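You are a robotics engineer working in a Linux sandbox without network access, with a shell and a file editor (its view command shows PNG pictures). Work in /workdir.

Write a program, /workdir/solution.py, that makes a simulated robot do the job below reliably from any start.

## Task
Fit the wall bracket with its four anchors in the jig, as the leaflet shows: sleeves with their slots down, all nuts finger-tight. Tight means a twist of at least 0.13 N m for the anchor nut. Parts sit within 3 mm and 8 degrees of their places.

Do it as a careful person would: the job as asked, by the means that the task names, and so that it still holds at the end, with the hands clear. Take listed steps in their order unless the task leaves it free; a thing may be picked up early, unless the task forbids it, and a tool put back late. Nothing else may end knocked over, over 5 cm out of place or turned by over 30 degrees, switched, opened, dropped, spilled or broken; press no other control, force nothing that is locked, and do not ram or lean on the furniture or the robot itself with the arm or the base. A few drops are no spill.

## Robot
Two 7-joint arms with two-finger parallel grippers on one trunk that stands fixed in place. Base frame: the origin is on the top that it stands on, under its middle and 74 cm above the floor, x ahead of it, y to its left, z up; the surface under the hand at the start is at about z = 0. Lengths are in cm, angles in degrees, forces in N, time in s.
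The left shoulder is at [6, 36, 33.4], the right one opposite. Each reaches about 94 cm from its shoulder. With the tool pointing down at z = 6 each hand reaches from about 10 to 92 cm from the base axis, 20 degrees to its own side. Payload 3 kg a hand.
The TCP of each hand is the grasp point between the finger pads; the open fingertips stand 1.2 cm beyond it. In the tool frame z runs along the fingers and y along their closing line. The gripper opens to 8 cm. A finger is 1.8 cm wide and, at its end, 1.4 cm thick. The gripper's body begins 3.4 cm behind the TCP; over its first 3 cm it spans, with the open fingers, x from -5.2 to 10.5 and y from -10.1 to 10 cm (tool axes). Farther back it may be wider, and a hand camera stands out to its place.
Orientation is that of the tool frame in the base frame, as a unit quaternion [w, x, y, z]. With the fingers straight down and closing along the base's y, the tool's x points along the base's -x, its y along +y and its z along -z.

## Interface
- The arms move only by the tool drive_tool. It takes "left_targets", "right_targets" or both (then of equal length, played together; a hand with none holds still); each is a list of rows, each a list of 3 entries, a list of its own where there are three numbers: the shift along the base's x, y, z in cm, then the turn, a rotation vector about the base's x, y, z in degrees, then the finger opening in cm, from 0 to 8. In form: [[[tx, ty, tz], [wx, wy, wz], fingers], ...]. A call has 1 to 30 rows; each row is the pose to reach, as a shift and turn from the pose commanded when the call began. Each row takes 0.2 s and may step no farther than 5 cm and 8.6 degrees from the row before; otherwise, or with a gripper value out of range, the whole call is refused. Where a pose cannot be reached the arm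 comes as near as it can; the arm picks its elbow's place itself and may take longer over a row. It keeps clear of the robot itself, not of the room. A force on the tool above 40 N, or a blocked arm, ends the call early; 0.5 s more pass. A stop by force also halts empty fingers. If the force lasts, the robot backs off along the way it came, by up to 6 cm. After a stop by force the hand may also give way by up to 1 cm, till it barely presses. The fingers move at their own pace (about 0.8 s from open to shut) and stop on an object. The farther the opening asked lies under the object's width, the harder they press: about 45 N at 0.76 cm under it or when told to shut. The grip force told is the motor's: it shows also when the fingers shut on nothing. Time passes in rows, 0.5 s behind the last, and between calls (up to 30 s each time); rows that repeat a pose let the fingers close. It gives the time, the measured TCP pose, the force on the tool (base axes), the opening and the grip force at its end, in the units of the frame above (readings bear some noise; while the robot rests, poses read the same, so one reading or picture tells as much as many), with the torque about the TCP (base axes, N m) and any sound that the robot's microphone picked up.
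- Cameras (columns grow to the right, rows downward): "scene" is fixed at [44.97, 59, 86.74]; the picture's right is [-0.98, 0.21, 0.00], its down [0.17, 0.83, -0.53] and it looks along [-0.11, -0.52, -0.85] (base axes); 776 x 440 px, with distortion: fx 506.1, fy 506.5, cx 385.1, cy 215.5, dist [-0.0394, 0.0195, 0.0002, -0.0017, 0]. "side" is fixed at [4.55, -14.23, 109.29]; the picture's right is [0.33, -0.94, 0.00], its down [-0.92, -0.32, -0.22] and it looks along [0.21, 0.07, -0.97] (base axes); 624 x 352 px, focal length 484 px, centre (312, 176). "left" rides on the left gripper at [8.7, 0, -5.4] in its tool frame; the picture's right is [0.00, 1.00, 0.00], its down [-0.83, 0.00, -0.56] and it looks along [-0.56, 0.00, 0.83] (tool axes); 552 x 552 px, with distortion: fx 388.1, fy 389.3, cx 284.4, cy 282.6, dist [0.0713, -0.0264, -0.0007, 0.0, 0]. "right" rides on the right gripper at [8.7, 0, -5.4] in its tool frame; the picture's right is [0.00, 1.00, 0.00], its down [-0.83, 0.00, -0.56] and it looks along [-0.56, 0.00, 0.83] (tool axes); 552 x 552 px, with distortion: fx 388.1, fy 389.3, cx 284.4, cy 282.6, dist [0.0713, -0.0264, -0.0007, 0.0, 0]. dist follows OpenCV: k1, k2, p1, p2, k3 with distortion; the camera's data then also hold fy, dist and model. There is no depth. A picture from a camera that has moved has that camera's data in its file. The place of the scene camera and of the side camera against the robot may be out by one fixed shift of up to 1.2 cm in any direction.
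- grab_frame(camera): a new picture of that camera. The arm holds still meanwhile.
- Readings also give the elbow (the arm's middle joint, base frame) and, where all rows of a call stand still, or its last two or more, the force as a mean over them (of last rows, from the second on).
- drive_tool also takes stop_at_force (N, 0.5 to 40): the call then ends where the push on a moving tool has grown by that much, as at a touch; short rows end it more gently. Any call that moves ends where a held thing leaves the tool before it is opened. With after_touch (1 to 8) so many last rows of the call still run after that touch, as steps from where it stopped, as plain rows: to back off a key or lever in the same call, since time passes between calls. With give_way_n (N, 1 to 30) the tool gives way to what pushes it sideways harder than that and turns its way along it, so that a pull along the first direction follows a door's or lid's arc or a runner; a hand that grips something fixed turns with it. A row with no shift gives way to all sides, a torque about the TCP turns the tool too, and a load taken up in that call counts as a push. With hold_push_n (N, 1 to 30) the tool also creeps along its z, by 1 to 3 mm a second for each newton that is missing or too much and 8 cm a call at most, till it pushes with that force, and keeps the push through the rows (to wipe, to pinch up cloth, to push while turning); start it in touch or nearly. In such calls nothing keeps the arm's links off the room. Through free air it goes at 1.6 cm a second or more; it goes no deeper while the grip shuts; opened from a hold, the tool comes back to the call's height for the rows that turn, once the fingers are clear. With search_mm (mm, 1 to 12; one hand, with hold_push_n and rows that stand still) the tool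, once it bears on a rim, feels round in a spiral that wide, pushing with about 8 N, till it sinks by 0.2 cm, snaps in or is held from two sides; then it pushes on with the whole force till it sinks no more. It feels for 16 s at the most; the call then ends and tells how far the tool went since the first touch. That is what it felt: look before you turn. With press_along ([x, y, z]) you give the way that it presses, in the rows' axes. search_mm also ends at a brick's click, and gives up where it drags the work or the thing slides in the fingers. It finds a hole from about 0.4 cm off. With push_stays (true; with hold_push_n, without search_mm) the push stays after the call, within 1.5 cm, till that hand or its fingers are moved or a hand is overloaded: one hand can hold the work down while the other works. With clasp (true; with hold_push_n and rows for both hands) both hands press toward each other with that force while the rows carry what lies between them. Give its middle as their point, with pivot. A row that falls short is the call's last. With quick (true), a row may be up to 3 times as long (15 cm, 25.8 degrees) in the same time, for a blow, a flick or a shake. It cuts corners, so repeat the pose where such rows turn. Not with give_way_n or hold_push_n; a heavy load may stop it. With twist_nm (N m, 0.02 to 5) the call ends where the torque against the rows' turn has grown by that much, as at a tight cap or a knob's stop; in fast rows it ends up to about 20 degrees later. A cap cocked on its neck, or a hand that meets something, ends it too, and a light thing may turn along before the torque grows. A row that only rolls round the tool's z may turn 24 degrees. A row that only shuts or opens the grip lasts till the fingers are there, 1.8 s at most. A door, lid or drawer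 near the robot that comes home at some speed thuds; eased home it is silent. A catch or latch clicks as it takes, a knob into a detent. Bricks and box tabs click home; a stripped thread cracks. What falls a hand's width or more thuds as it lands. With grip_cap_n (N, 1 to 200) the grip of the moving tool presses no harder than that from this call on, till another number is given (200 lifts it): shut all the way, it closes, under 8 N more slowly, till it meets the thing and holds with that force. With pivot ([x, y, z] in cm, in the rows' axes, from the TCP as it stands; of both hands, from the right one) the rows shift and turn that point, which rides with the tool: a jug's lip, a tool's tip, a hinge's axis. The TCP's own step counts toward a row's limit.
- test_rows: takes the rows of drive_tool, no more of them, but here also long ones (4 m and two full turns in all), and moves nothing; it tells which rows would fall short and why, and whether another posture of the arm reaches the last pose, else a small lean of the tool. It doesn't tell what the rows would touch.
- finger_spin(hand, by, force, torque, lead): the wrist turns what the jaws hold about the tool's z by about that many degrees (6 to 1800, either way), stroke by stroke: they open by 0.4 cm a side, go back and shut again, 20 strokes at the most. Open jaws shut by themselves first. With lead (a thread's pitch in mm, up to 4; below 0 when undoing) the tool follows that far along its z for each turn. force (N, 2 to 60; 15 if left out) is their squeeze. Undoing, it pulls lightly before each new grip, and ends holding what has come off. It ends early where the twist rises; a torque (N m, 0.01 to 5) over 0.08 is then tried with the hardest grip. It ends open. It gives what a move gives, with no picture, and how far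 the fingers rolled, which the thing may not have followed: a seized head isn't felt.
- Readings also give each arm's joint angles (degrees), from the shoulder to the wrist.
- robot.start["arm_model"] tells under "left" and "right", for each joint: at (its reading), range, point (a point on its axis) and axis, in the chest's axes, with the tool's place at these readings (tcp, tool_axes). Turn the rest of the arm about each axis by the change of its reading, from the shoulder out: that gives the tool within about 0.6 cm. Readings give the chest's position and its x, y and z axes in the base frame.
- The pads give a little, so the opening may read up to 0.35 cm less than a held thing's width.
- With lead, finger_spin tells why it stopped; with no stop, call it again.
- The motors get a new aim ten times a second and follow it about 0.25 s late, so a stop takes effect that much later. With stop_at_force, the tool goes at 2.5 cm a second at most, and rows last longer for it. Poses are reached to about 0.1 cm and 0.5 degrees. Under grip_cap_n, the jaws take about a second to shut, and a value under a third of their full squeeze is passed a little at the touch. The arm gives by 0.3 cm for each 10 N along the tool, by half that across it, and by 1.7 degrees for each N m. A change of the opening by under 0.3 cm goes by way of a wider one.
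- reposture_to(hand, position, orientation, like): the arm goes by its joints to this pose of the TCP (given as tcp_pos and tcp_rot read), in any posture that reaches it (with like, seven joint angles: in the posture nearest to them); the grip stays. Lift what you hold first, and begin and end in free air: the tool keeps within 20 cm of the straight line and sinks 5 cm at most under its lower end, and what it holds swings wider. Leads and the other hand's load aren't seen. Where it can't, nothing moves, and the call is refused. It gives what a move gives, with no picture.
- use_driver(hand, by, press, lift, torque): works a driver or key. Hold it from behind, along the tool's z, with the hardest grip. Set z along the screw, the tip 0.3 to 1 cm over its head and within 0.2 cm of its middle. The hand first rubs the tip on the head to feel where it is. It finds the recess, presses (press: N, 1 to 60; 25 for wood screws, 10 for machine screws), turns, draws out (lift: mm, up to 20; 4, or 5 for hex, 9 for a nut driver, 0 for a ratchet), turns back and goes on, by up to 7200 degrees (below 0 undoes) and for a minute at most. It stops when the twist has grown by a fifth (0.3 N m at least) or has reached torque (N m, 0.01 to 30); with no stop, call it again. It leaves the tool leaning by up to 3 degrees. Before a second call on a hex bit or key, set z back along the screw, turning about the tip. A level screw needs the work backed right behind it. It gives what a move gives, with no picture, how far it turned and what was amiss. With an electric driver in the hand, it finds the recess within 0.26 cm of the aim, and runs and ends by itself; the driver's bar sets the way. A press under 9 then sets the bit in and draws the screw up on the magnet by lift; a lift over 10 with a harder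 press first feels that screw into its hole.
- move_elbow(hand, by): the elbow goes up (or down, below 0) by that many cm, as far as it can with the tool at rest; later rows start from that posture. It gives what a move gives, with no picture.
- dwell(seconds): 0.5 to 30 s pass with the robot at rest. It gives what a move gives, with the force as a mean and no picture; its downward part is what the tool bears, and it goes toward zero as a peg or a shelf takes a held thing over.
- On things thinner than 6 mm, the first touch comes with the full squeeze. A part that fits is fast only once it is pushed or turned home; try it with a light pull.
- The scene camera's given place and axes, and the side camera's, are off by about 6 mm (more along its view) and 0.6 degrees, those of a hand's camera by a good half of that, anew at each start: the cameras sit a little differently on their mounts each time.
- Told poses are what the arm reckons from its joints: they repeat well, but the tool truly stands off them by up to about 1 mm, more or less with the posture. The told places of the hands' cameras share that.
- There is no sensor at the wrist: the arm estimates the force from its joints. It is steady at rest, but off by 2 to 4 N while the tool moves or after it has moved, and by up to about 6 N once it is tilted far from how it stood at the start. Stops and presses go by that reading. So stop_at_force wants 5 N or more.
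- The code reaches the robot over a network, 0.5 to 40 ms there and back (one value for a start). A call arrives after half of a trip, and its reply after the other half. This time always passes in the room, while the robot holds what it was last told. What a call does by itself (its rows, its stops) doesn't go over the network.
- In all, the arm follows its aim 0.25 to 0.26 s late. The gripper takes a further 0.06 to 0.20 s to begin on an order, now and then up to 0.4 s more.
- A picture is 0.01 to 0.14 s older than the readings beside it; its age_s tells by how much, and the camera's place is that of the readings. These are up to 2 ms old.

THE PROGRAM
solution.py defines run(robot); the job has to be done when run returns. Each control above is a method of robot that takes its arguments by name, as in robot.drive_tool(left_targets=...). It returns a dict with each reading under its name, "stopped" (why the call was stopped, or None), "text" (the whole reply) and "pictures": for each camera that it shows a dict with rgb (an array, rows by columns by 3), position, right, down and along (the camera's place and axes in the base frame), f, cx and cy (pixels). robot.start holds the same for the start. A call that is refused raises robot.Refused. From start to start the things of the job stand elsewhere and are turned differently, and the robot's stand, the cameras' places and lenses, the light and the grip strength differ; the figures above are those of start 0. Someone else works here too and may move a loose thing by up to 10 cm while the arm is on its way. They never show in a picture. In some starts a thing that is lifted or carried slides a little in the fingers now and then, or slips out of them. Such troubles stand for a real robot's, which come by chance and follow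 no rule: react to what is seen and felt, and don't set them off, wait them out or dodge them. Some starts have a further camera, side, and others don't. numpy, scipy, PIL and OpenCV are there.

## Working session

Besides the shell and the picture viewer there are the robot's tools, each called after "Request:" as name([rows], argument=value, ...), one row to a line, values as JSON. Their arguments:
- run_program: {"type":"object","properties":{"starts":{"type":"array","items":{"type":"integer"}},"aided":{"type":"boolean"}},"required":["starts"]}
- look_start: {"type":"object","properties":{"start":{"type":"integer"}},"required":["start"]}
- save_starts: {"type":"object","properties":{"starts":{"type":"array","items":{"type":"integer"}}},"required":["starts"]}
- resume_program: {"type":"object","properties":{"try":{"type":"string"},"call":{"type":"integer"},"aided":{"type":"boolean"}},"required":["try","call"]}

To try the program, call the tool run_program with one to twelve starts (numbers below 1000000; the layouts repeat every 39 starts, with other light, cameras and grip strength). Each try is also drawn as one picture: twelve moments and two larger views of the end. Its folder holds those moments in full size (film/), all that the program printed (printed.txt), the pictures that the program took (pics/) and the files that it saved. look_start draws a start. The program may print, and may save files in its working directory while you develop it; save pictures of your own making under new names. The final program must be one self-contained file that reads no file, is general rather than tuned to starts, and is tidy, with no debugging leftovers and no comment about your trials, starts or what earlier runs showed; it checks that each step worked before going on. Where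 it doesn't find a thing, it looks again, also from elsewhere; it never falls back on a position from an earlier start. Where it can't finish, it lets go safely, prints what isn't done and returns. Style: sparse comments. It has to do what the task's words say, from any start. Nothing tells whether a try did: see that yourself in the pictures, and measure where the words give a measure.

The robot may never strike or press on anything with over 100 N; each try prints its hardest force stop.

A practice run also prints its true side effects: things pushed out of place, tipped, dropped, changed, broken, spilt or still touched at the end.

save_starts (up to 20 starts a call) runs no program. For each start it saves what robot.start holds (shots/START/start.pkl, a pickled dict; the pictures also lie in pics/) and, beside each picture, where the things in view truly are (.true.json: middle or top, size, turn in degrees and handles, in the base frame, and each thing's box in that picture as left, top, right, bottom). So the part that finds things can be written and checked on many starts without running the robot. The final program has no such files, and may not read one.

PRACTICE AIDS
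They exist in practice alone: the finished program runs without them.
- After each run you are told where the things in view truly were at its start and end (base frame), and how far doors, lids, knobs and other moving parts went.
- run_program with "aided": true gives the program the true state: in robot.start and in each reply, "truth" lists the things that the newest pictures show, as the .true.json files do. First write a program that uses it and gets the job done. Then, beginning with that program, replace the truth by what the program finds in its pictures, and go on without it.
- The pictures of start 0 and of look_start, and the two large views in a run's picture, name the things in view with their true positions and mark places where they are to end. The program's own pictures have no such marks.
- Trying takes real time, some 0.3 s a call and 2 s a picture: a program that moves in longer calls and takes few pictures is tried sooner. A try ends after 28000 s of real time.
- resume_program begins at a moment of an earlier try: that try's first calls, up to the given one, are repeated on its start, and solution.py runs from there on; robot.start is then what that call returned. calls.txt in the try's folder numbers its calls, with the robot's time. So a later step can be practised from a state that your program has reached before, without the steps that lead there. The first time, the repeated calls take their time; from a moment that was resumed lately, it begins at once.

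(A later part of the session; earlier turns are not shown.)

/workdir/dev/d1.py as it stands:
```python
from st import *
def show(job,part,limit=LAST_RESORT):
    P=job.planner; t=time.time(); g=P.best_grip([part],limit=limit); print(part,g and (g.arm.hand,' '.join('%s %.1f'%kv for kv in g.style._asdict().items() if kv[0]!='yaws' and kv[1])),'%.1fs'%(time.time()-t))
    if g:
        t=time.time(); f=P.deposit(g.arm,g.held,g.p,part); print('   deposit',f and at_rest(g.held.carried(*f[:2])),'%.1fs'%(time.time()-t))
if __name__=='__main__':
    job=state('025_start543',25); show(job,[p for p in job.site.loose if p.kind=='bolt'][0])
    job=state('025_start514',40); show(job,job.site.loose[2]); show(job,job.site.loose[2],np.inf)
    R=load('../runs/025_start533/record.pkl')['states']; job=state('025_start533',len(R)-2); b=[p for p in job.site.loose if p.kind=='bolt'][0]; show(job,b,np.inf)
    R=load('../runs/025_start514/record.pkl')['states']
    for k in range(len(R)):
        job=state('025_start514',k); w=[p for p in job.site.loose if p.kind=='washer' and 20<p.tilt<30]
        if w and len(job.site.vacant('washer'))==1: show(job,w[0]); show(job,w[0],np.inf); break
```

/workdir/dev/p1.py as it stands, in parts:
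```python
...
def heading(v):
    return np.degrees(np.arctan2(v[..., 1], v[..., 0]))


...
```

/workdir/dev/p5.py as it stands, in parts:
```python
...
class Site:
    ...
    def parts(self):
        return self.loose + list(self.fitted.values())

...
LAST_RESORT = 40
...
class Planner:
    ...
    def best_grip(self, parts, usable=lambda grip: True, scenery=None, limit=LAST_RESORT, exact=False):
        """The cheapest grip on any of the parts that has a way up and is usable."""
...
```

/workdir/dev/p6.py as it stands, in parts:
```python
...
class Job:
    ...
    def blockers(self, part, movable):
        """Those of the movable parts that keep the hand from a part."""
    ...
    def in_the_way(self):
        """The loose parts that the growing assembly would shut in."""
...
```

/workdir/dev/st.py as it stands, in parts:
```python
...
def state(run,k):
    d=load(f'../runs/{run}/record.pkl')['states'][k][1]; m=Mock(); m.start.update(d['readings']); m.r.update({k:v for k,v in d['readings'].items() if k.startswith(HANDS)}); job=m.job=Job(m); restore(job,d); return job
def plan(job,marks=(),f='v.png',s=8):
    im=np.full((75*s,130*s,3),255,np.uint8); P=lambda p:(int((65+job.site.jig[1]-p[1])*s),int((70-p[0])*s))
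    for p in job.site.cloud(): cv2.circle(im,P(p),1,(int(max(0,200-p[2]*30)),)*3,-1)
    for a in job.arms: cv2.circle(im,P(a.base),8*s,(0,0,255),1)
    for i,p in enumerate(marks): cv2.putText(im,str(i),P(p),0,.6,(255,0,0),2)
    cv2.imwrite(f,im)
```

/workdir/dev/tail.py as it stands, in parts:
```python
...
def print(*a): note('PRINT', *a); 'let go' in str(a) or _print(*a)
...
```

View /workdir/dev/v.png

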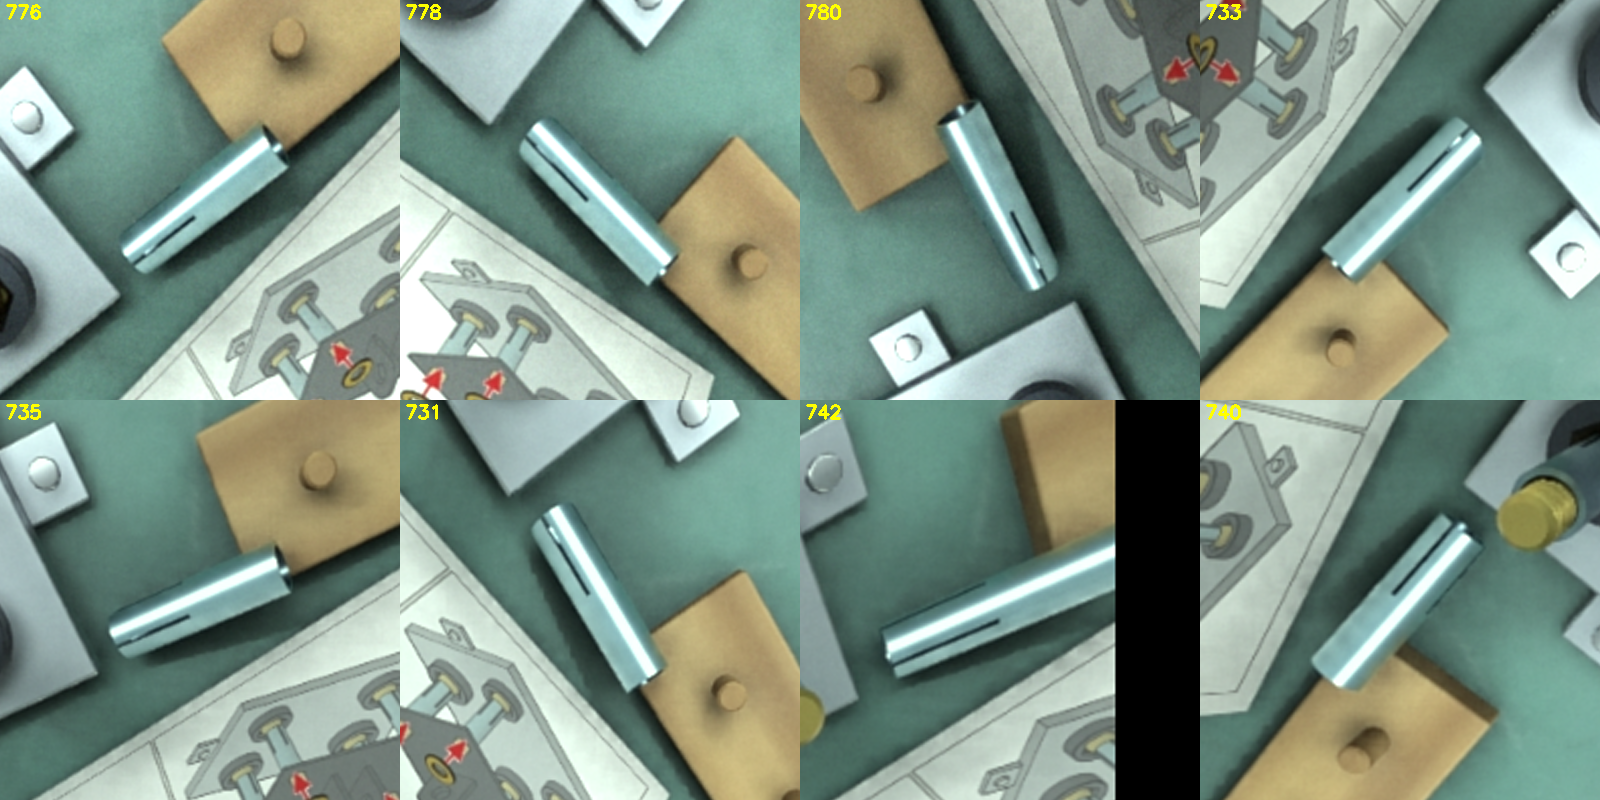

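```bash
cd /workdir/dev; cat p3.py
```

```text
def brightness(image):
    return image.mean(-1)


def tints(image):
    """Yellowness and redness, free of the brightness."""
    r, g, b = np.moveaxis(image, -1, 0)
    total = r + g + b + 40
    return (r + g - 2 * b) / total, 2 * (r - g) / total


def mean_over(raster, kernel):
    return cv2.filter2D(raster, -1, (kernel / kernel.sum()).astype(np.float32), borderType=cv2.BORDER_REPLICATE)


def band(grid, inner, outer, toward=None):
    """A ring kernel, or a quarter of it."""
    n = int(outer * grid.scale + 1.5)
    offsets = np.moveaxis(np.mgrid[-n:n + 1, -n:n + 1], 0, -1)
    r = norm(offsets)
    kernel = np.clip(r - inner * grid.scale + (0.5 if inner else 1), 0, 1) * np.clip(outer * grid.scale - r + 0.5, 0, 1)
    return kernel if toward is None else kernel * (np.abs(wrap(heading(offsets) - toward)) <= 45)


def oblong(grid, half, yaw, reach, middle=(0, 0)):
    n = int(reach * grid.scale + 1.5)
    local = np.moveaxis(np.mgrid[-n:n + 1, -n:n + 1], 0, -1) @ rz(yaw)[:2, :2] - np.multiply(middle, grid.scale)
    return np.clip(np.multiply(half, grid.scale) - np.abs(local) + 0.5, 0, 1).prod(-1)


def peaks(grid, raster, least, apart, most=12):
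    top = (raster == maximum_filter(raster, int(2 * apart * grid.scale) | 1)) & (raster > least)
    cells = []
    for cell in sorted(np.argwhere(top), key=lambda c: -raster[tuple(c)]):
        if len(cells) < most and all(norm(cell - other) > apart * grid.scale for other in cells):
            cells.append(cell)
    return [(grid.place(c), tuple(c)) for c in cells]


def mosaic(tracers, grid, z):
    """The median picture of the level z."""
    stack = np.array([np.where(valid[..., None] > 0, image, 999).astype(np.int16)
                      for image, valid in (t.view.flatten(grid, z, t.free) for t in tracers)])
    stack.sort(0)
    count = (stack[..., 0] < 999).sum(0)
    middle = [np.take_along_axis(stack, k[None, ..., None], 0)[0] for k in (np.maximum(count - 1, 0) // 2, count // 2 % len(tracers))]
    return np.where(count[..., None] > 0, (middle[0] + middle[1]) / 2, 0).astype(np.float32)


def find_jig(view):
    """The jig by its four dark rings: x, y, z, yaw and a score."""
    grid = Grid([8, -45], [60, 50], 4)
    image, valid = view.flatten(grid, SOCKET_TOP - 0.3, view.open_area())
    light = np.log(brightness(image) + 10)
    outside = np.min([mean_over(light, band(grid, 2.2, 2.7, a)) for a in range(0, 360, 90)], 0)
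    rings = np.clip(outside - mean_over(light, band(grid, 1.2, 1.7)), 0, 0.7) * cv2.erode(valid, np.ones((13, 13)))
    places = grid.places()
    best = (None, 0)
    for yaw in range(-90, 90, 3):
        score = np.sort([grid.read(rings, places + (rz(yaw) @ c)[:2]) for c in CORNERS], 0)[:3].mean(0)
        if score.max() > best[1]:
            best = np.r_[places.reshape(-1, 2)[score.argmax()], 0, yaw], score.max()
    return best


def brass(image):
    yellow, red = tints(image)
    return np.clip((yellow - np.maximum(red, 0) - 0.15) / 0.15, 0, 1)


def glare(image):
    return np.clip((image[..., 0] - 170) / 30, 0, 1)


def black(image):
    return np.clip((85 - brightness(image)) / 30, 0, 1) * np.clip((tints(image)[1] + 0.14) / 0.08, 0, 1) * (brightness(image) > 0)


def steel(image):
    return np.clip(image[..., 2] - image[..., 0], 12, 55) / 22


def radial(grid, raster, radius, soft):
    """How evenly a raster rises outward across a circle, from -1 to 1."""
    slope = np.gradient(cv2.GaussianBlur(raster, (0, 0), 0.6))
    size, kernel = np.hypot(*slope) + soft, band(grid, radius - 0.09, radius + 0.09)
    out = unit(np.moveaxis(np.indices(kernel.shape) - len(kernel) // 2, 0, -1))
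    return sum(cv2.filter2D(s / size, -1, (kernel * out[..., k] / kernel.sum()).astype(np.float32)) for k, s in enumerate(slope))


def sweep(yaws, response):
    """The best response over the yaws at each cell, and its yaw."""
    responses = np.array([response(yaw) for yaw in yaws])
    return responses.max(0), np.array(yaws)[responses.argmax(0)]


def block(grid, raster, half, yaw, margin=1.0, middle=(0, 0), open_side=0.0):
    """How much an oblong stands out from its surroundings; open_side leaves out the margin beyond its +x side."""
    reach = norm(np.add(half, margin) + np.abs(middle))
    inside = oblong(grid, half, yaw, reach, middle)
    outside = oblong(grid, np.add(half, [margin - open_side / 2, margin]), yaw, reach, np.subtract(middle, [open_side / 2, 0])) - inside
    return cv2.filter2D(raster, -1, (inside / inside.sum() - outside / outside.sum()).astype(np.float32))


def disc(radius):
    return cv2.getStructuringElement(cv2.MORPH_ELLIPSE, (2 * int(radius) + 1,) * 2)


def slender(view, mask):
    """How much each pixel stands out as part of a narrow thing of the mask's colour."""
    scale = view.focal[0] * abs(view.axes[2, 2]) / (view.pos[2] - 2)
    raster = cv2.morphologyEx(mask(cv2.GaussianBlur(view.image(), (0, 0), 0.08 * scale)), cv2.MORPH_CLOSE, disc(0.45 * scale))
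    return np.clip(cv2.morphologyEx(raster, cv2.MORPH_TOPHAT, disc(1.4 * scale)) / 0.6, 0, 1)


def brass_share(tracers, bolt):
    """How much of a bolt's shank shows as brass in the views."""
    shares = []
    for tracer in tracers:
        pixels = tracer.view.project(bolt.pos + np.outer(np.linspace(2.6, 9.1, 14), bolt.axis))[None]
        seen = tracer.sample(tracer.free, pixels, cv2.INTER_NEAREST) > 0
        shares += list(tracer.sample(cv2.dilate(brass(tracer.smooth), disc(1)), pixels)[seen])
    return np.mean(shares) if shares else 0.0


def on_its_side(yaw, rise=0.0):
    return rz(yaw) @ turn(EY, 90 - rise)


def laid(kind, p, yaw, floor=0.0):
    """A bolt, sleeve or nut on its side."""
    return Part.centred(kind, at_height(p, floor + (0.8 if kind in RODS else 0.95)), on_its_side(yaw, -2.4 * (kind == 'bolt')))


def within(p, place, half):
    """Whether points lie in the oblong that has its middle and yaw at place."""
    return (np.abs((np.asarray(p)[..., :2] - place[:2]) @ rz(place[3])[:2, :2]) < half).all(-1)


BOARDS = {'washers': (np.array([5.0, 10.5]), DECK), 'rack': (np.array([2.5, 10.5]), 3.2), 'pegs': (np.array([2.5, 10.5]), DECK)}
STATIONS = np.outer([-7.5, -2.5, 2.5, 7.5], EY)
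LEAFLET_HALF, LEAFLET_SLOPE = np.array([10.5, 21.0]), 57.0
LEAST_SEATED = {'bolt': 0.36, 'sleeve': 0.33, 'bracket': 0.35, 'washer': 0.57, 'nut': 0.48}
LEAST_SCORE = {'bolt': 0.32, 'sleeve': 0.42, 'bracket': 0.35, 'washer': 0.48, 'nut': 0.45}


def least_score(part):
    """Brass shows only faintly against the wood of the rack."""
    return LEAST_SCORE[part.kind] - 0.08 * (part.kind == 'bolt' and not part.lying and part.pos[2] > DECK / 2)


def board_edges(name):
    half, top = BOARDS[name]
    holes = [circle(1.17, top, 1, 12, p) for p in STATIONS if name == 'rack']
    edges = np.vstack([slab(half, top, np.zeros(3), 0, 24)] + holes)
    return lambda eye: edges


class Survey:
    """Finds the things on the table in a set of views."""

    def __init__(self, views, low, high, jig, bases, plate=None):
        self.tracers, self.plate = [Tracer(v) for v in views], plate
        self.past_plate = [Tracer(v, solid(plate)) for v in views] if plate else None
        self.grid, self.rough, self.levels = Grid(low, high, 6), Grid(low, high, 3), {}
        self.jig, self.boards, self.parts = jig, {}, []
        self.leaflet = self.find_leaflet()
        places = self.grid.places()
        self.table = np.all([norm(places - base[:2]) > radius for base, radius in bases], 0) & (places[..., 0] < 63)
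        if self.leaflet is not None:
            self.table &= ~within(places, self.leaflet, LEAFLET_HALF)
        self.find_boards()

    def find_parts(self, known, wanted):
        """Adds parts to the known ones, up to the wanted number of each kind."""
        self.parts = list(known)
        for finder, kinds in ((self.standing_bolts, ['bolt']), (self.bracket, ['bracket']), (self.standing_sleeves, ['sleeve']),
                              (lambda: self.strays('bolt'), ['bolt']), (lambda: self.strays('sleeve'), ['sleeve']),
                              (self.rings, ['washer', 'nut'])):
            for part in sorted(finder() if any(wanted[kind] for kind in kinds) else (), key=lambda part: -part.score):
                if wanted[part.kind] and part.score > least_score(part) and not self.taken(part.middle):
                    self.parts.append(part)
                    wanted[part.kind] -= 1
        for place in (place for name, place in self.boards.items() if name == 'washers'):
            washers = [part.pos - place[:3] for part in self.parts if part.kind == 'washer' and within(part.pos, place, BOARDS['washers'][0])]
            place[3] += 180 * (sum(p @ rz(place[3]) @ EX for p in washers) < 0)

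    def sights(self, z):
        """The tracers for things at this height, which a fitted bracket may hide."""
        return self.past_plate if self.plate and z < self.plate.pos[2] else self.tracers

    def level(self, z):
        if z not in self.levels:
            self.levels[z] = mosaic(self.sights(z), self.grid, z)
        return self.levels[z]

    def taken(self, p, room=1.3):
        """Whether a part that was found before fills this place."""
        for part in self.parts:
            if part.kind == 'bracket':
                if p[2] < part.pos[2] + 0.5 and part.pos[2] < 5 and within(p, np.r_[part.pos, part.yaw], PLATE_HALF):
                    return True
            else:
                along = np.clip((p - part.pos) @ part.axis, -2 * (not part.lying), LENGTH[part.kind] + 2 * (not part.lying))
                if norm(p - part.pos - along * part.axis) < room:
                    return True
        return False

    def on_plate(self, p):
        """Whether places lie on the fitted bracket, off its bolts."""
        bolts = self.jig[:2] + (CORNERS @ rz(self.jig[3]).T)[:, :2]
        return bool(self.plate) & within(p, self.jig, PLATE_HALF) & (norm(p[..., None, :2] - bolts).min(-1) > 1.3)

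    def floors(self, p):
        """The levels on which a thing may rest at this place."""
        out = {0.0}
        if within(p, self.jig, JIG_HALF + 0.5):
            out = {DECK} | (out if not within(p, self.jig, JIG_HALF - 0.5) else set())
        if self.on_plate(p):
            out.add(SEAT['washer'])
        for name, place in self.boards.items():
            half, top = BOARDS[name]
            if within(p, place, half + 0.5):
                out = {top} | (out if not within(p, place, half - 0.5) else set()) | ({RAIL} if name == 'washers' else set())
        return sorted(out)

    def rack_holes(self):
        return placed(STATIONS, self.boards['rack']) if 'rack' in self.boards else ()

    def watching(self, p, most=4):
        """The nearest views that show a point."""
        return sorted((t for t in self.sights(p[2]) if t.shows(p)), key=lambda t: norm(t.view.pos - p))[:most]

    def best(self, guesses, reach=0.4, tries=1, **freedom):
        """The guess that the views bear out best, fitted."""
        tracers = self.watching(guesses[0].middle)
        if not tracers:
            return guesses[0]
        return max((refine(tracers, guess, **freedom) for guess in seek(tracers, guesses, reach)[:tries]), key=lambda part: part.score)

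    def find_leaflet(self):
        image = self.level(0.7)[::2, ::2]
        white = np.clip((brightness(image) - 110) / 30, 0, 1) * np.clip(2 - np.abs(tints(image)[1] + 0.03) / 0.06, 0, 1)
        white *= np.clip(2 - np.abs(tints(image)[0]) / 0.08, 0, 1)
        score, yaws = sweep(range(-40, 41, 2), lambda yaw: block(self.rough, white, (0.8, 21), yaw, 1.0, (0.8, 0), 1.0))
        for p, cell in peaks(self.rough, score * (self.rough.places()[..., 0] > 30), 0.4, 5, 1):
            return np.r_[at_height(p, 0) + rz(yaws[cell]) @ EX * LEAFLET_HALF[0], yaws[cell]]

    def find_boards(self):
        wood = np.clip((tints(self.level(2.1)[::2, ::2])[0] - 0.12) / 0.08, 0, 1) * self.table[::2, ::2]
        for names in (['washers'], ['rack', 'pegs'], ['rack', 'pegs']):
            names = [name for name in names if name not in self.boards]
            half = BOARDS[names[0]][0]
            score, yaws = sweep(range(-90, 90, 3), lambda yaw: block(self.rough, wood, half, yaw))
            for p, cell in peaks(self.rough, score, 0.55, 5, 1):
                fits, tracers = {}, self.watching(at_height(p, 1), 6)
                for name in names if tracers else ():
                    x = fit(tracers, board_edges(name), upright, [*p, 0, yaws[cell]], [1, 1, 0.05, 3], (7, 5, 3, 2))
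                    fits[support(tracers, board_edges(name), upright, x)[0]] = name, x
                    wood *= ~within(self.rough.places(), x, half + 0.3)
                if fits:
                    self.boards.update([fits[max(fits)]])

    def standing_bolts(self):
        columns = np.min([mean_over(brass(self.level(z)), band(self.grid, 0, 0.45)) for z in (6.0, 7.2, 10.0)], 0)
        columns -= 0.5 * mean_over(brass(self.level(10.0)), band(self.grid, 0.8, 1.2))
        for p, _ in peaks(self.grid, columns * self.table, 0.3, 1.5, 10):
            floors = [DECK] if any(norm(hole[:2] - p) < 1 for hole in self.rack_holes()) else self.floors(p)
            if not self.taken(at_height(p, 6)):
                part = self.best([Part('bolt', at_height(p, floor)) for floor in floors])
                part.score -= 2 * max(0.85 - brass_share(self.watching(part.middle, 6), part), 0)
                yield part

    def standing_sleeves(self):
        for floor in (0.0, DECK):
            image = self.level(floor + LENGTH['sleeve'])
            ring = radial(self.grid, np.log(brightness(image) + 20), 0.6, 0.03)
            ring -= mean_over(np.clip(tints(image)[0] * 5, 0, 1), band(self.grid, 0.6, 0.8))
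            for p, _ in peaks(self.grid, ring * self.table, 0.3, 1.5, 16):
                if floor in self.floors(p) and not self.taken(at_height(p, 4)):
                    yield self.best([Part('sleeve', at_height(p, floor))], 0.25)

    def stack(self, kind, tracers, grid, heights):
        """For each height, how much the views agree on something slender of the kind's colour, besides the known parts."""
        total, count = np.zeros((2, len(heights), *grid.shape), np.float32)
        for view in (tracer.view for tracer in tracers):
            free = view.open_area()
            for part in self.parts:
                cv2.fillConvexPoly(free, cv2.convexHull(view.project(solid(part)).astype(np.int32)), 0)
            free = cv2.erode(free, disc(2))
            raster = np.dstack([slender(view, brass if kind == 'bolt' else steel) * free, free])
            for k, z in enumerate(heights):
                flat = cv2.remap(raster, view.pixels(grid, z), None, cv2.INTER_LINEAR)
                total[k] += flat[..., 0]
                count[k] += flat[..., 1]
        return total / np.maximum(count, 1.4)

    def stray(self, kind, p, earlier=()):
        """The bolt or sleeve that lies or leans near this point, at whatever height."""
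        grid, heights, half = Grid(p[:2] - 10, p[:2] + 10, 4), np.arange(0, 11, 0.5), LENGTH[kind] / 2
        stack = self.stack(kind, self.watching(p, 6), grid, heights)
        along, weights = np.r_[np.linspace(0.4 - half, half - 0.4, 9), -half - 0.5, half + 0.5], np.r_[[1 / 9] * 9, -0.2, -0.2]

        def agreement(middles, R):
            points = middles + along[:, None, None] * R[:, 2]
            cells = [points[..., 2] * 2, *np.moveaxis(grid.cell(points), -1, 0)]
            return weights @ map_coordinates(stack, cells, order=1, mode='nearest') * (points[0, :, 2] > 0.4)

        middles, guesses = lattice((3, 0.3), (3, 0.3), (2.8, 0.35)) + at_height(p, 3.45), []
        middles = middles[np.argsort(-map_coordinates(stack, [middles[:, 2] * 2, *grid.cell(middles).T], order=1))[:900]]
        for R in (on_its_side(yaw, slope) for slope in range(0, 81, 8) for yaw in range(0, 360 if slope else 180, 6)):
            scores = agreement(middles, R)
            guesses.append(Part.centred(kind, middles[scores.argmax()], R, scores.max() - 0.05 * R[2, 2]))
        guesses = sorted(guesses, key=lambda part: -part.score)[:4]
        note('   stray', p, *guesses[:2])
        agreed = guesses[0].score
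        if agreed < 0.66:
            return Part(kind, p)
        tracers = self.watching(p, 7)
        guesses = seek(tracers, guesses + [flipped(guess) for guess in guesses], 0.4) + list(earlier)
        fits = [refine(tracers, refine(tracers, guess, 0.4, 5), 0.3, 4) for guess in guesses]
        part = max(fits, key=lambda part: part.score + 0.5 * agreement(part.middle[None], part.rot)[0])
        floors = {self.floors(place)[-1] for place in (part.pos, part.middle, part.top)}
        if len(floors) == 1:
            level = refine(tracers, seek(tracers, [laid(kind, part.middle, part.yaw, min(floors))])[0], 0.1, 1)
            part = level if level.score > part.score - 0.07 and abs(level.middle[2] - part.middle[2]) < 0.7 else part
        part.score += (agreed - 0.8) / 2
        return flipped(part) if kind == 'sleeve' and slot_side(tracers, part) < 0 else part

    def strays(self, kind):
        stack = self.stack(kind, self.tracers, self.rough, (0.8, 2.2, 3.8, 5.2))
        bars = np.max([sweep(range(0, 180, 10), lambda yaw: mean_over(layer, oblong(self.rough, (2.6, 0.4), yaw, 3)))[0] for layer in stack], 0)
        places = [at_height(p, 2) for p, _ in peaks(self.rough, bars * self.table[::2, ::2], 0.45, 4, 6)]
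        places += [hole + 4 * UP for hole in self.rack_holes() if kind == 'bolt' and not self.taken(hole + 4 * UP)]
        return [self.stray(kind, p) for p in places]

    def relocate(self, part, tracers):
        """Fits a bolt or sleeve that was found lying anew, with the help of closer views."""
        self.tracers += tracers
        self.parts.remove(part)
        again = self.stray(part.kind, part.middle, [part])
        self.parts += [again] * bool(again.score > least_score(again) - 0.05)

    def blobs(self, mask, radius, least, most):
        responses = []
        for z, area in ((0.7, self.table), (2.1, self.table), (9.8, self.on_plate(self.grid.places()))):
            raster = mask(self.level(z))
            outside = [mean_over(raster, band(self.grid, 1.5, 2.0, a)) for a in range(0, 360, 90)]
            responses.append(area * (mean_over(raster, band(self.grid, 0, radius)) - (np.max if mask is glare else np.mean)(outside, 0)))
        return peaks(self.grid, np.max(responses, 0), least, 1.5, most)

    def rings(self):
        """Nuts and washers."""
        for p, _ in self.blobs(brass, 1.15, 0.15, 24) + self.blobs(glare, 1.05, 0.25, 8):
            floors = [floor for floor in self.floors(p) if not self.taken(at_height(p, floor + 0.5), 1.7)]
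            floors = [floor for floor in floors if self.watching(at_height(p, floor + 0.5))][::-1]
            guesses = [Part('washer', at_height(p, floor)) for floor in floors]
            guesses += [Part('nut', at_height(p, floor), rz(a)) for floor in floors for a in range(0, 60, 15)]
            if not guesses:
                continue
            part = self.best(guesses, 0.5)
            free = self.best([part], 0.1, rise=0.3, lean=15)
            others = [free] if free.pos[2] > part.pos[2] + (0.05 if free.tilt > 8 else 0.2) else []
            if part.score < 0.65:
                others.append(self.best([laid('nut', p, yaw, floor) for floor in floors for yaw in range(0, 180, 20)], 0.5))
            yield max([part] + others, key=lambda other: other.score + 0.03 * (other is part) + 0.04 * other.lying)

    def bracket(self):
        """The bracket on the table or on the bolts' ends, flat or propped up."""
        over_jig = norm(self.rough.places() - self.jig[:2]) < 9
        for floors, area, rising in (((0, DECK), 1, 1), ((TIP,), over_jig, -1)):
            mask = (black(self.level(floors[0] + 0.7)) * self.table)[::2, ::2]
            score, yaws = sweep(range(0, 180, 5), lambda yaw: block(self.rough, mask, PLATE_HALF, yaw))
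            for p, cell in peaks(self.rough, score * area, 0.3, 5, 1):
                guesses = [Part('bracket', at_height(p, floor), rz(yaws[cell] + a)) for floor in floors for a in range(-4, 5, 2)]
                part = self.best(guesses, 0.7)
                tracers, fits = self.watching(part.middle), [part]
                for way, angle in itertools.product(around(8), (8, 22, 38)) if tracers and part.score < 0.52 else ():
                    guess = Part('bracket', at_height(part.pos, floors[0] + rising * angle / 9), part.rot @ turn(way, angle))
                    fits.append(refine(tracers, refine(tracers, guess, 1, 10, reaches=(24, 20, 16, 12, 9, 6)), 0.5, 5))
                yield max(fits, key=lambda other: other.score + 0.08 * (other is part))
```

```bash
cd /workdir/dev; cat > d4.py <<'E'
from d1 import *
job=state('026_start548',26); S=job.site; P=job.planner
s=[p for p in S.loose if p.kind=='sleeve'][0]
plan(job,[s.pos,s.top])
print(job.in_the_way(), S.fitted.keys())
show(job,s); show(job,s,np.inf)
for lim in (LAST_RESORT,np.inf):
    g=P.best_grip([s],scenery=[],limit=lim); print('empty',g and (g.style._replace(yaws=0), heading(g.R[:,1]), g.arm.hand))
print(job.blockers(s,S.parts()))
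E
python3 d4.py; cat p4.py | sed -n 1,135p
```

```text
[<sleeve [37.53 11.18  1.49] y88 t77 s0.64>] dict_keys([('bolt', 0), ('bolt', 1), ('bolt', 2), ('sleeve', 0), ('sleeve', 1), ('sleeve', 2), ('bolt', 3)])
<sleeve [37.53 11.18  1.49] y88 t77 s0.64> None 0.2s
<sleeve [37.53 11.18  1.49] y88 t77 s0.64> None 1.7s
empty None
empty None
[]


def box_points(half, heights, middle=(0, 0), spacing=0.5):
    x, y = (c + np.linspace(-h, h, int(2 * h / spacing) + 2) for c, h in zip(middle, half))
    return np.array(list(itertools.product(x, y, heights)))


def pipe_points(radius, heights, middle=(0, 0), n=12):
    return np.vstack([radius * around(n) + at_height(middle, z) for z in heights])


def placed(points, place):
    return points @ rz(place[3]).T + at_height(place, 0)


SOLIDS = {
    'bolt': np.vstack([pipe_points(1.08, (0, 0.8)), pipe_points(0.6, np.linspace(1.4, 9.4, 13), n=8)]),
    'sleeve': pipe_points(0.8, np.linspace(0, 6, 10)),
    'bracket': np.vstack([box_points(PLATE_HALF, [0, PLATE_TOP])]
                         + [box_points((np.sqrt(2.3 ** 2 - max(z - 2.3, 0) ** 2) + 0.01, 0.22), [z], (0, y))
                            for y in (-1.43, 1.43) for z in (1.2, 2.3, 3.0, 3.6, 4.1, 4.45, 4.59)]),
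    'washer': pipe_points(1.3, (0, 0.25), n=16),
    'nut': pipe_points(1.05, (0, 0.5, 1))}
JIG_POINTS = np.vstack([box_points(JIG_HALF, [DECK])] + [box_points((1.2, 1.2), [0.4], (0, y)) for y in (-10.1, 10.1)]
                       + [pipe_points(0.45, [0.7], (0, y)) for y in (-10.1, 10.1)]
                       + [pipe_points(r, [SOCKET_TOP], c, 20) for c in CORNERS for r in (1.3, SOCKET_RADIUS)])
MAST_POINTS = np.vstack([pipe_points(5.5, (1, 3, 5, 7), n=24), box_points((9.8, 2.7), (8, 11.3), (-1.5, 0), 1.0)]
                        + [pipe_points(2.3, [z], (2.9 - 0.23 * z, 0), 8) for z in range(12, 80, 2)])


def solid(part):
    return SOLIDS[part.kind] @ part.rot.T + part.pos


def board_points(name, place):
    half, top = BOARDS[name]
    extra = {'rack': [box_points(half, [top / 2], spacing=1.0)], 'pegs': [pipe_points(0.5, [2.8], p) for p in STATIONS],
             'washers': [box_points((0.55, 10), [RAIL], (2.5, 0))]}
    return placed(np.vstack([box_points(half, [top])] + extra[name]), place)


def leaflet_points(place):
    points = box_points(LEAFLET_HALF, [0], spacing=1.2)
    points[:, 2] = np.minimum((points[:, 0] + LEAFLET_HALF[0]) * np.tan(np.radians(LEAFLET_SLOPE)), 25.5)
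    sides = points[np.abs(points[:, 1]) > LEAFLET_HALF[1] - 0.1]
    return placed(np.vstack([points] + [sides * [1, 1, k] for k in np.arange(0, 1, 0.1)]), place)


def hand_boxes(gap):
    """The hand's half on its +y side: low corner, high corner and the margin to keep. The fingers come first."""
    g = gap / 2
    return [((-0.9, g, -0.6), (0.9, g + 1.4, 1.2), 0.12), ((-1.0, g + 0.1, -2.0), (1.0, g + 2.05, -0.6), 0.15),
            ((-1.05, g + 0.3, -3.4), (1.05, g + 2.7, -2.0), 0.2), ((-3.2, 0, -10.5), (3.2, 10.1, -3.4), 0.4),
            ((-5.2, 0, -8.3), (-3.0, 1.8, -4.5), 0.35), ((3.0, 0, -9.0), (7.0, 1.0, -4.6), 0.4),
            ((6.9, 0, -7.2), (10.5, 1.5, -3.6), 0.4), ((-4.8, 0, -21.0), (4.8, 4.8, -10.5), 0.8),
            ((-4.0, 0, -16.0), (4.0, 8.8, -11.0), 0.8)]


def hand_corners(gap, first=0):
    corners = np.array([c for low, high, _ in hand_boxes(gap)[first:] for c in itertools.product(*zip(low, high))])
    return np.vstack([corners, corners * [1, -1, 1]])


def lowest(R, gap, held=None):
    """How far the hand and its load reach below the TCP."""
    points = hand_corners(gap) if held is None else np.vstack([hand_corners(gap), solid(held)])
    return -(R[..., 2, :] @ points.T).min(-1)


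def hand_room(cloud, p, R, gap, most=2.0):
    """The room between the hand and the cloud or the table at each pose, beyond the margins."""
    room = np.minimum((p[:, 2:] + R[:, 2] @ hand_corners(gap, 3).T).min(1) - 0.35, most)
    floor = (p[:, 2] - lowest(R, gap)).min() - most
    cloud = cloud[(cloud[:, 2] > floor) & ((cloud > p.min(0) - 24) & (cloud < p.max(0) + 24)).all(1)].astype(np.float32)
    for k in np.nonzero(room > 0)[0]:
        local = (cloud - p[k].astype(np.float32)) @ R[k].astype(np.float32)
        local[:, 1] = np.abs(local[:, 1])
        local = local[(local[:, 2] < 1.2 + most) & (np.abs(local[:, :2]) < 10.5 + most).all(1)]
        for low, high, margin in hand_boxes(gap) if len(local) else ():
            outside = np.maximum(np.maximum(np.float32(low) - local, local - np.float32(high)), 0)
            room[k] = min(room[k], np.sqrt(np.einsum('ij,ij->i', outside, outside).min()) - margin)
            if room[k] < 0:
                break
    return room


# Points in the hand, and how far the robot keeps each from the axis of an arm's foot and of the column above it.
GUARDS = np.array([[0, y, -0.25, 11.0, 9.5] for y in (-2.4, 0, 2.4)] + [[0, y, -5.1, 12.25, 10.4] for y in np.linspace(-7.8, 7.8, 5)]
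                  + [[0, 0, z, 14.95, 14.95] for z in (-6, -11, -16, -21)] + [[9.2, 0, -6.6, 11.4, 9.0]])
FOOT, COLUMN, TRUNK = 10.5, 42.0, np.array([0.3, 0, 5.1])
FULL_GRIP = 200
# Leaning back with the forearm up, an arm is out of the other's way. The robot keeps the other's links this far from it.
PARKED, LINK_GUARDS = np.array([0.0, -45, 0, 60, 0, 100, 0]), np.r_[[19] * 11, 17.5, 17, 16, 14, 14]


def steps(start, end, slow):
    """Points on a way down, close together around the heights where a touch is likely."""
    heights = [start[2]]
    while heights[-1] > end[2]:
        room = min(abs(heights[-1] - z + 0.1) for z in slow)
        heights.append(max(heights[-1] - np.clip(room - 0.45, 0.14, 0.45), end[2]))
    return [end + (start - end) * (z - end[2]) / (start[2] - end[2]) for z in heights[1:]] or [end]


class Arm:
    """One arm: what it can reach, and how it is moved."""

    def __init__(self, robot, hand, readings):
        self.robot, self.hand, self.readings = robot, hand, readings
        self.side = 1 if hand == 'left' else -1
        self.kin = Kinematics(readings['arm_model'][hand], np.array(readings['chest position']), np.array(readings['chest axes']))
        self.base = self.kin.base + [0.5, -0.7 * self.side, 0]
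        self.opening = min(8.0, self.read('finger_gap'))
        self.mount, self.other, self.jig, self.held, self.width = Mount(), None, None, None, 0.0
        self.parked, self.cap = False, FULL_GRIP

    def read(self, name):
        return self.readings[f'{self.hand}_{name}']

    def pose(self):
        return np.array(self.read('tcp_pos'), float), Rotation.from_quat(np.roll(self.read('tcp_rot'), -1)).as_matrix()

    def joints(self):
        return np.array(self.read('joint angles'), float)

    def seeds(self, p, R):
        bearing, q = heading(p - self.kin.base), np.tile([0.0, 0, 0, 130, 0, 55, 0], (len(p), 1))
        middle = (self.kin.low[6] + self.kin.high[6]) / 2
        q[:, 0] = bearing * self.kin.axes[0, 2]
        q[:, 6] = middle + wrap(self.roll_sense() * (heading(R[:, :, 1]) - 90 - bearing) - middle)
        return q

    def is_at(self, p, R):
        here, turned = self.pose()
        return norm(here - p) < 0.8 and norm(rotvec(R @ turned.T)) < 4
```

```bash
cd /workdir/runs; grep -n "^DROP\|^LANDED\|^PRINT\|relocated\|style\|^SCATTER\|^set aside\|^pick\|  seen\|in fingers" 026_start567/log.txt | tail -48 | cut -c1-240;  grep -n "^survey" 026_start567/log.txt | tail -7 | cut -c1-700
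```

```text
1278:  style cost 0.00 pitch 0.00 width 2.50 slack 1.40 shift 0.00 lift 0.00 back 0.00 down 0.00 skew 0.00 roll 0.00 pinch 0.00 way [ 0.  0. 12.]
1279:pick left <washer [ 27.18 -30.57   2.13] y0 t0 s0.78> yaw -48 pitch 0 cost 1.4 [72.36 36.32 -0.   90.42 -0.   53.26 24.36]
1289:  seen <washer [ 27.11 -30.5    2.12] y0 t0 s0.73> [-0.07  0.07 -0.01]
1293:  seen <washer [ 27.12 -30.49   2.06] y1 t0 s0.74> [-0.06  0.08 -0.07]
1299:DROP washer 0 lift <washer [ 27.27 -30.56  14.56] y0 t0 s0.00>
1302:PRINT Trying again: let go
1358:  style cost 0.00 pitch 0.00 width 2.50 slack 1.40 shift 0.00 lift 0.00 back 0.00 down 0.00 skew 0.00 roll 0.00 pinch 0.00 way [ 0.  0. 12.]
1359:pick left <washer [ 27.3  -30.62   2.09] y0 t0 s0.79> yaw -56 pitch 0 cost 1.49 [72.28 36.47 -0.   90.18 -0.   53.36 16.28]
1368:  seen <washer [ 27.22 -30.56   2.08] y0 t0 s0.74> [-0.07  0.06 -0.01]
1372:  seen <washer [ 27.24 -30.55   2.07] y1 t0 s0.75> [-0.05  0.07 -0.02]
1382:  in fingers washer [-0.03  0.02 -0.01 -0.21  0.78 -0.  ] 0.67 grid [-0.06  0.    0.    0.    0.    0.  ] 0.63
1402:  style cost 0.00 pitch 0.00 width 2.50 slack 1.40 shift 0.00 lift 0.00 back 0.00 down 0.00 skew 0.00 roll 0.00 pinch 0.00 way [ 0.  0. 12.]
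1403:pick left <washer [ 24.36 -20.95   2.07] y0 t0 s0.76> yaw -64 pitch 0 cost 0.99 [ 72.14  20.59  -0.   116.44  -0.    42.98   8.14]
1410:  seen <washer [ 24.31 -20.92   2.06] y0 t0 s0.69> [-0.05  0.03 -0.  ]
1414:  seen <washer [ 24.34 -20.91   2.02] y0 t0 s0.68> [-0.02  0.04 -0.05]
1419:PRINT Trying again: a washer slipped out of the fingers
1474:  style cost 0.00 pitch 0.00 width 2.50 slack 1.40 shift 0.00 lift 0.00 back 0.00 down 0.00 skew 0.00 roll 0.00 pinch 0.00 way [ 0.  0. 12.]
1475:pick left <washer [ 23.04 -16.09   2.08] y0 t0 s0.73> yaw -96 pitch 0 cost 1.47 [ 71.9   13.5   -0.   127.39   0.    39.12 -24.11]
1484:  seen <washer [ 22.94 -16.15   2.07] y0 t0 s0.67> [-0.1  -0.06 -0.  ]
1488:  seen <washer [ 22.93 -16.14   2.04] y0 t0 s0.69> [-0.11 -0.05 -0.03]
1495:DROP washer 1 travel <washer [ 25.07 -14.49  15.99] y20 t0 s0.00>
1498:PRINT Trying again: let go
1551:LANDED washer [25.4, -14.3, 0.9] y -63.0 t 42 found <washer [ 25.79 -14.11   1.29] y0 t0 s0.57> off 0.59
1553:  style cost 0.00 pitch 0.00 width 2.50 slack 1.40 shift 0.00 lift 0.00 back 0.00 down 0.00 skew 0.00 roll 0.00 pinch 0.00 way [ 0.  0. 12.]
1554:pick left <washer [ 24.43 -20.96   2.08] y0 t0 s0.73> yaw -48 pitch 0 cost 1.46 [ 72.08  20.63  -0.   116.37  -0.    43.01  24.08]
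1563:  seen <washer [ 24.37 -21.01   2.08] y0 t0 s0.68> [-0.06 -0.05 -0.  ]
1567:  seen <washer [ 24.37 -20.99   2.02] y0 t0 s0.71> [-0.06 -0.04 -0.06]
1575:  in fingers washer [-0.    0.02  0.01  0.24  0.84 -0.  ] 0.68 grid [0.  0.  0.  0.  1.5 0. ] 0.65
1595:  style cost 0.00 pitch 0.00 width 2.50 slack 1.40 shift 0.00 lift 0.00 back 0.00 down 0.00 skew 0.00 roll 0.00 pinch 0.00 way [ 0.  0. 12.]
1596:pick left <washer [ 25.8  -25.71   2.05] y0 t0 s0.79> yaw -48 pitch 0 cost 1.02 [ 72.22  27.99  -0.   104.45  -0.    47.57  24.23]
1603:  seen <washer [ 25.75 -25.74   2.04] y0 t0 s0.75> [-0.05 -0.02 -0.01]
1607:  seen <washer [ 25.77 -25.72   2.01] y1 t0 s0.75> [-0.03 -0.   -0.03]
1617:  in fingers washer [-0.01  0.02  0.01 -0.1   0.73 -0.  ] 0.8 grid [0.  0.  0.  0.  1.5 0. ] 0.76
1635:  style cost 2.80 pitch -8.00 width 2.50 slack 1.40 shift 0.00 lift -0.03 back 0.00 down 0.00 skew 0.00 roll 0.00 pinch 1.00 way [-1.61 -0.46 11.88]
1636:pick left <washer [ 25.79 -14.11   1.29] y0 t0 s0.57> yaw 16 pitch -8 cost 4.93 [ 74.4   11.76  -2.58 129.6  -11.93  38.98  97.19]
1643:  seen <washer [ 25.46 -14.24   1.29] y0 t0 s0.29> [-0.33 -0.13 -0.  ]
1644:PRINT Trying again: a washer is no longer where it was
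1698:LANDED washer [25.4, -14.3, 0.9] y -63.0 t 42 found <sleeve [28.81 -7.26  5.84] y0 t0 s0.00> off 9.25
1700:PRINT Trying again: a washer was not found
1753:LANDED washer [25.4, -14.3, 0.9] y -63.0 t 42 found <washer [ 25.36 -14.33   0.42] y0 t4 s0.57> off 0.49
1755:PRINT Trying again: no hand can get at a washer
1808:LANDED washer [25.4, -14.3, 0.9] y -63.0 t 42 found <sleeve [28.81 -7.26  5.84] y0 t0 s0.00> off 9.25
1810:PRINT Trying again: a washer was not found
1863:LANDED washer [25.4, -14.3, 0.9] y -63.0 t 42 found <sleeve [28.81 -7.26  5.84] y0 t0 s0.00> off 9.25
1865:PRINT Trying again: a washer was not found
1918:LANDED washer [25.4, -14.3, 0.9] y -63.0 t 42 found <sleeve [28.81 -7.26  5.84] y0 t0 s0.00> off 9.25
1920:PRINT Trying again: a washer was not found
1921:PRINT END 'stuck' 12
1472:survey [61.83  1.99  0.    0.  ] {'washers': array([ 22.6 , -24.03,  -0.17,  16.32]), 'pegs': array([35.58, 23.44, -0.09,  0.26]), 'rack': array([ 16.1 ,  18.73,  -0.05, -29.32])} <washer [ 25.8  -25.71   2.08] y0 t0 s0.79> <nut [47.94 -2.78  0.54] y42 t0 s0.78> <nut [16.98  0.72  0.47] y9 t0 s0.77> <nut [ 50.13 -26.1    0.5 ] y-0 t0 s0.75> <washer [ 23.04 -16.09   2.08] y0 t0 s0.73> <washer [ 24.43 -20.96   2.07] y0 t0 s0.69> <nut [ 21.49 -43.35   0.54] y28 t0 s0.68>
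1550:survey [61.5   2.32  0.    0.  ] {'washers': array([ 22.6 , -24.02,  -0.17,  16.13]), 'pegs': array([35.6 , 23.43, -0.06,  0.2 ]), 'rack': array([ 16.08,  18.73,  -0.01, -28.98])} <nut [16.98  0.83  0.59] y13 t0 s0.79> <washer [ 25.8  -25.71   2.05] y0 t0 s0.79> <nut [ 21.47 -43.4    0.45] y27 t0 s0.77> <nut [ 50.1  -26.09   0.4 ] y-0 t0 s0.75> <nut [47.95 -2.75  0.49] y42 t0 s0.74> <washer [ 24.43 -20.96   2.08] y0 t0 s0.73> <washer [ 25.79 -14.11   1.29] y0 t0 s0.57>
1697:survey [61.83  1.99  0.    0.  ] {'washers': array([ 22.56, -24.01,  -0.23,  16.28]), 'pegs': array([35.52, 23.42, -0.08,  0.19]), 'rack': array([ 16.08,  18.76,  -0.02, -28.99])} <nut [ 21.48 -43.38   0.46] y29 t0 s0.78> <nut [16.91  0.83  0.45] y11 t0 s0.77> <nut [47.93 -2.78  0.48] y42 t0 s0.74> <nut [ 50.14 -26.08   0.51] y0 t0 s0.74>
1752:survey [61.5   1.99  0.    0.  ] {'washers': array([ 22.59, -24.07,  -0.19,  16.35]), 'pegs': array([35.55, 23.56, -0.08,  0.39]), 'rack': array([ 16.1 ,  18.71,  -0.09, -29.04])} <nut [16.93  0.74  0.42] y3 t0 s0.79> <nut [ 21.45 -43.43   0.48] y27 t0 s0.76> <nut [47.91 -2.8   0.51] y43 t0 s0.76> <nut [ 50.13 -26.11   0.46] y-1 t0 s0.73> <washer [ 25.36 -14.33   0.42] y0 t4 s0.57>
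1807:survey [61.83  1.99  0.    0.  ] {'washers': array([ 22.59, -24.01,  -0.15,  16.27]), 'pegs': array([35.53, 23.45, -0.08,  0.3 ]), 'rack': array([ 16.08,  18.81,  -0.07, -29.22])} <nut [47.93 -2.75  0.59] y42 t0 s0.77> <nut [ 21.45 -43.39   0.4 ] y29 t0 s0.76> <nut [16.96  0.75  0.45] y10 t0 s0.76> <nut [ 50.12 -26.01   0.55] y0 t0 s0.76>
1862:survey [61.83  2.32  0.    0.  ] {'washers': array([ 22.6 , -24.08,  -0.1 ,  16.19]), 'pegs': array([35.63, 23.41, -0.08,  0.17]), 'rack': array([ 16.08,  18.71,  -0.13, -28.98])} <nut [16.92  0.66  0.4 ] y1 t0 s0.78> <nut [ 21.45 -43.39   0.42] y26 t0 s0.78> <nut [ 50.1  -26.12   0.47] y-1 t0 s0.74> <nut [47.96 -2.85  0.54] y41 t0 s0.74>
1917:survey [61.5   1.99  0.    0.  ] {'washers': array([ 22.57, -24.01,  -0.2 ,  16.22]), 'pegs': array([35.52, 23.44, -0.18,  0.22]), 'rack': array([ 16.05,  18.82,  -0.08, -28.97])} <nut [16.9   0.86  0.43] y10 t0 s0.79> <nut [ 21.47 -43.38   0.4 ] y28 t0 s0.78> <nut [47.93 -2.82  0.53] y41 t0 s0.76> <nut [ 50.12 -26.13   0.49] y-1 t0 s0.76>
```

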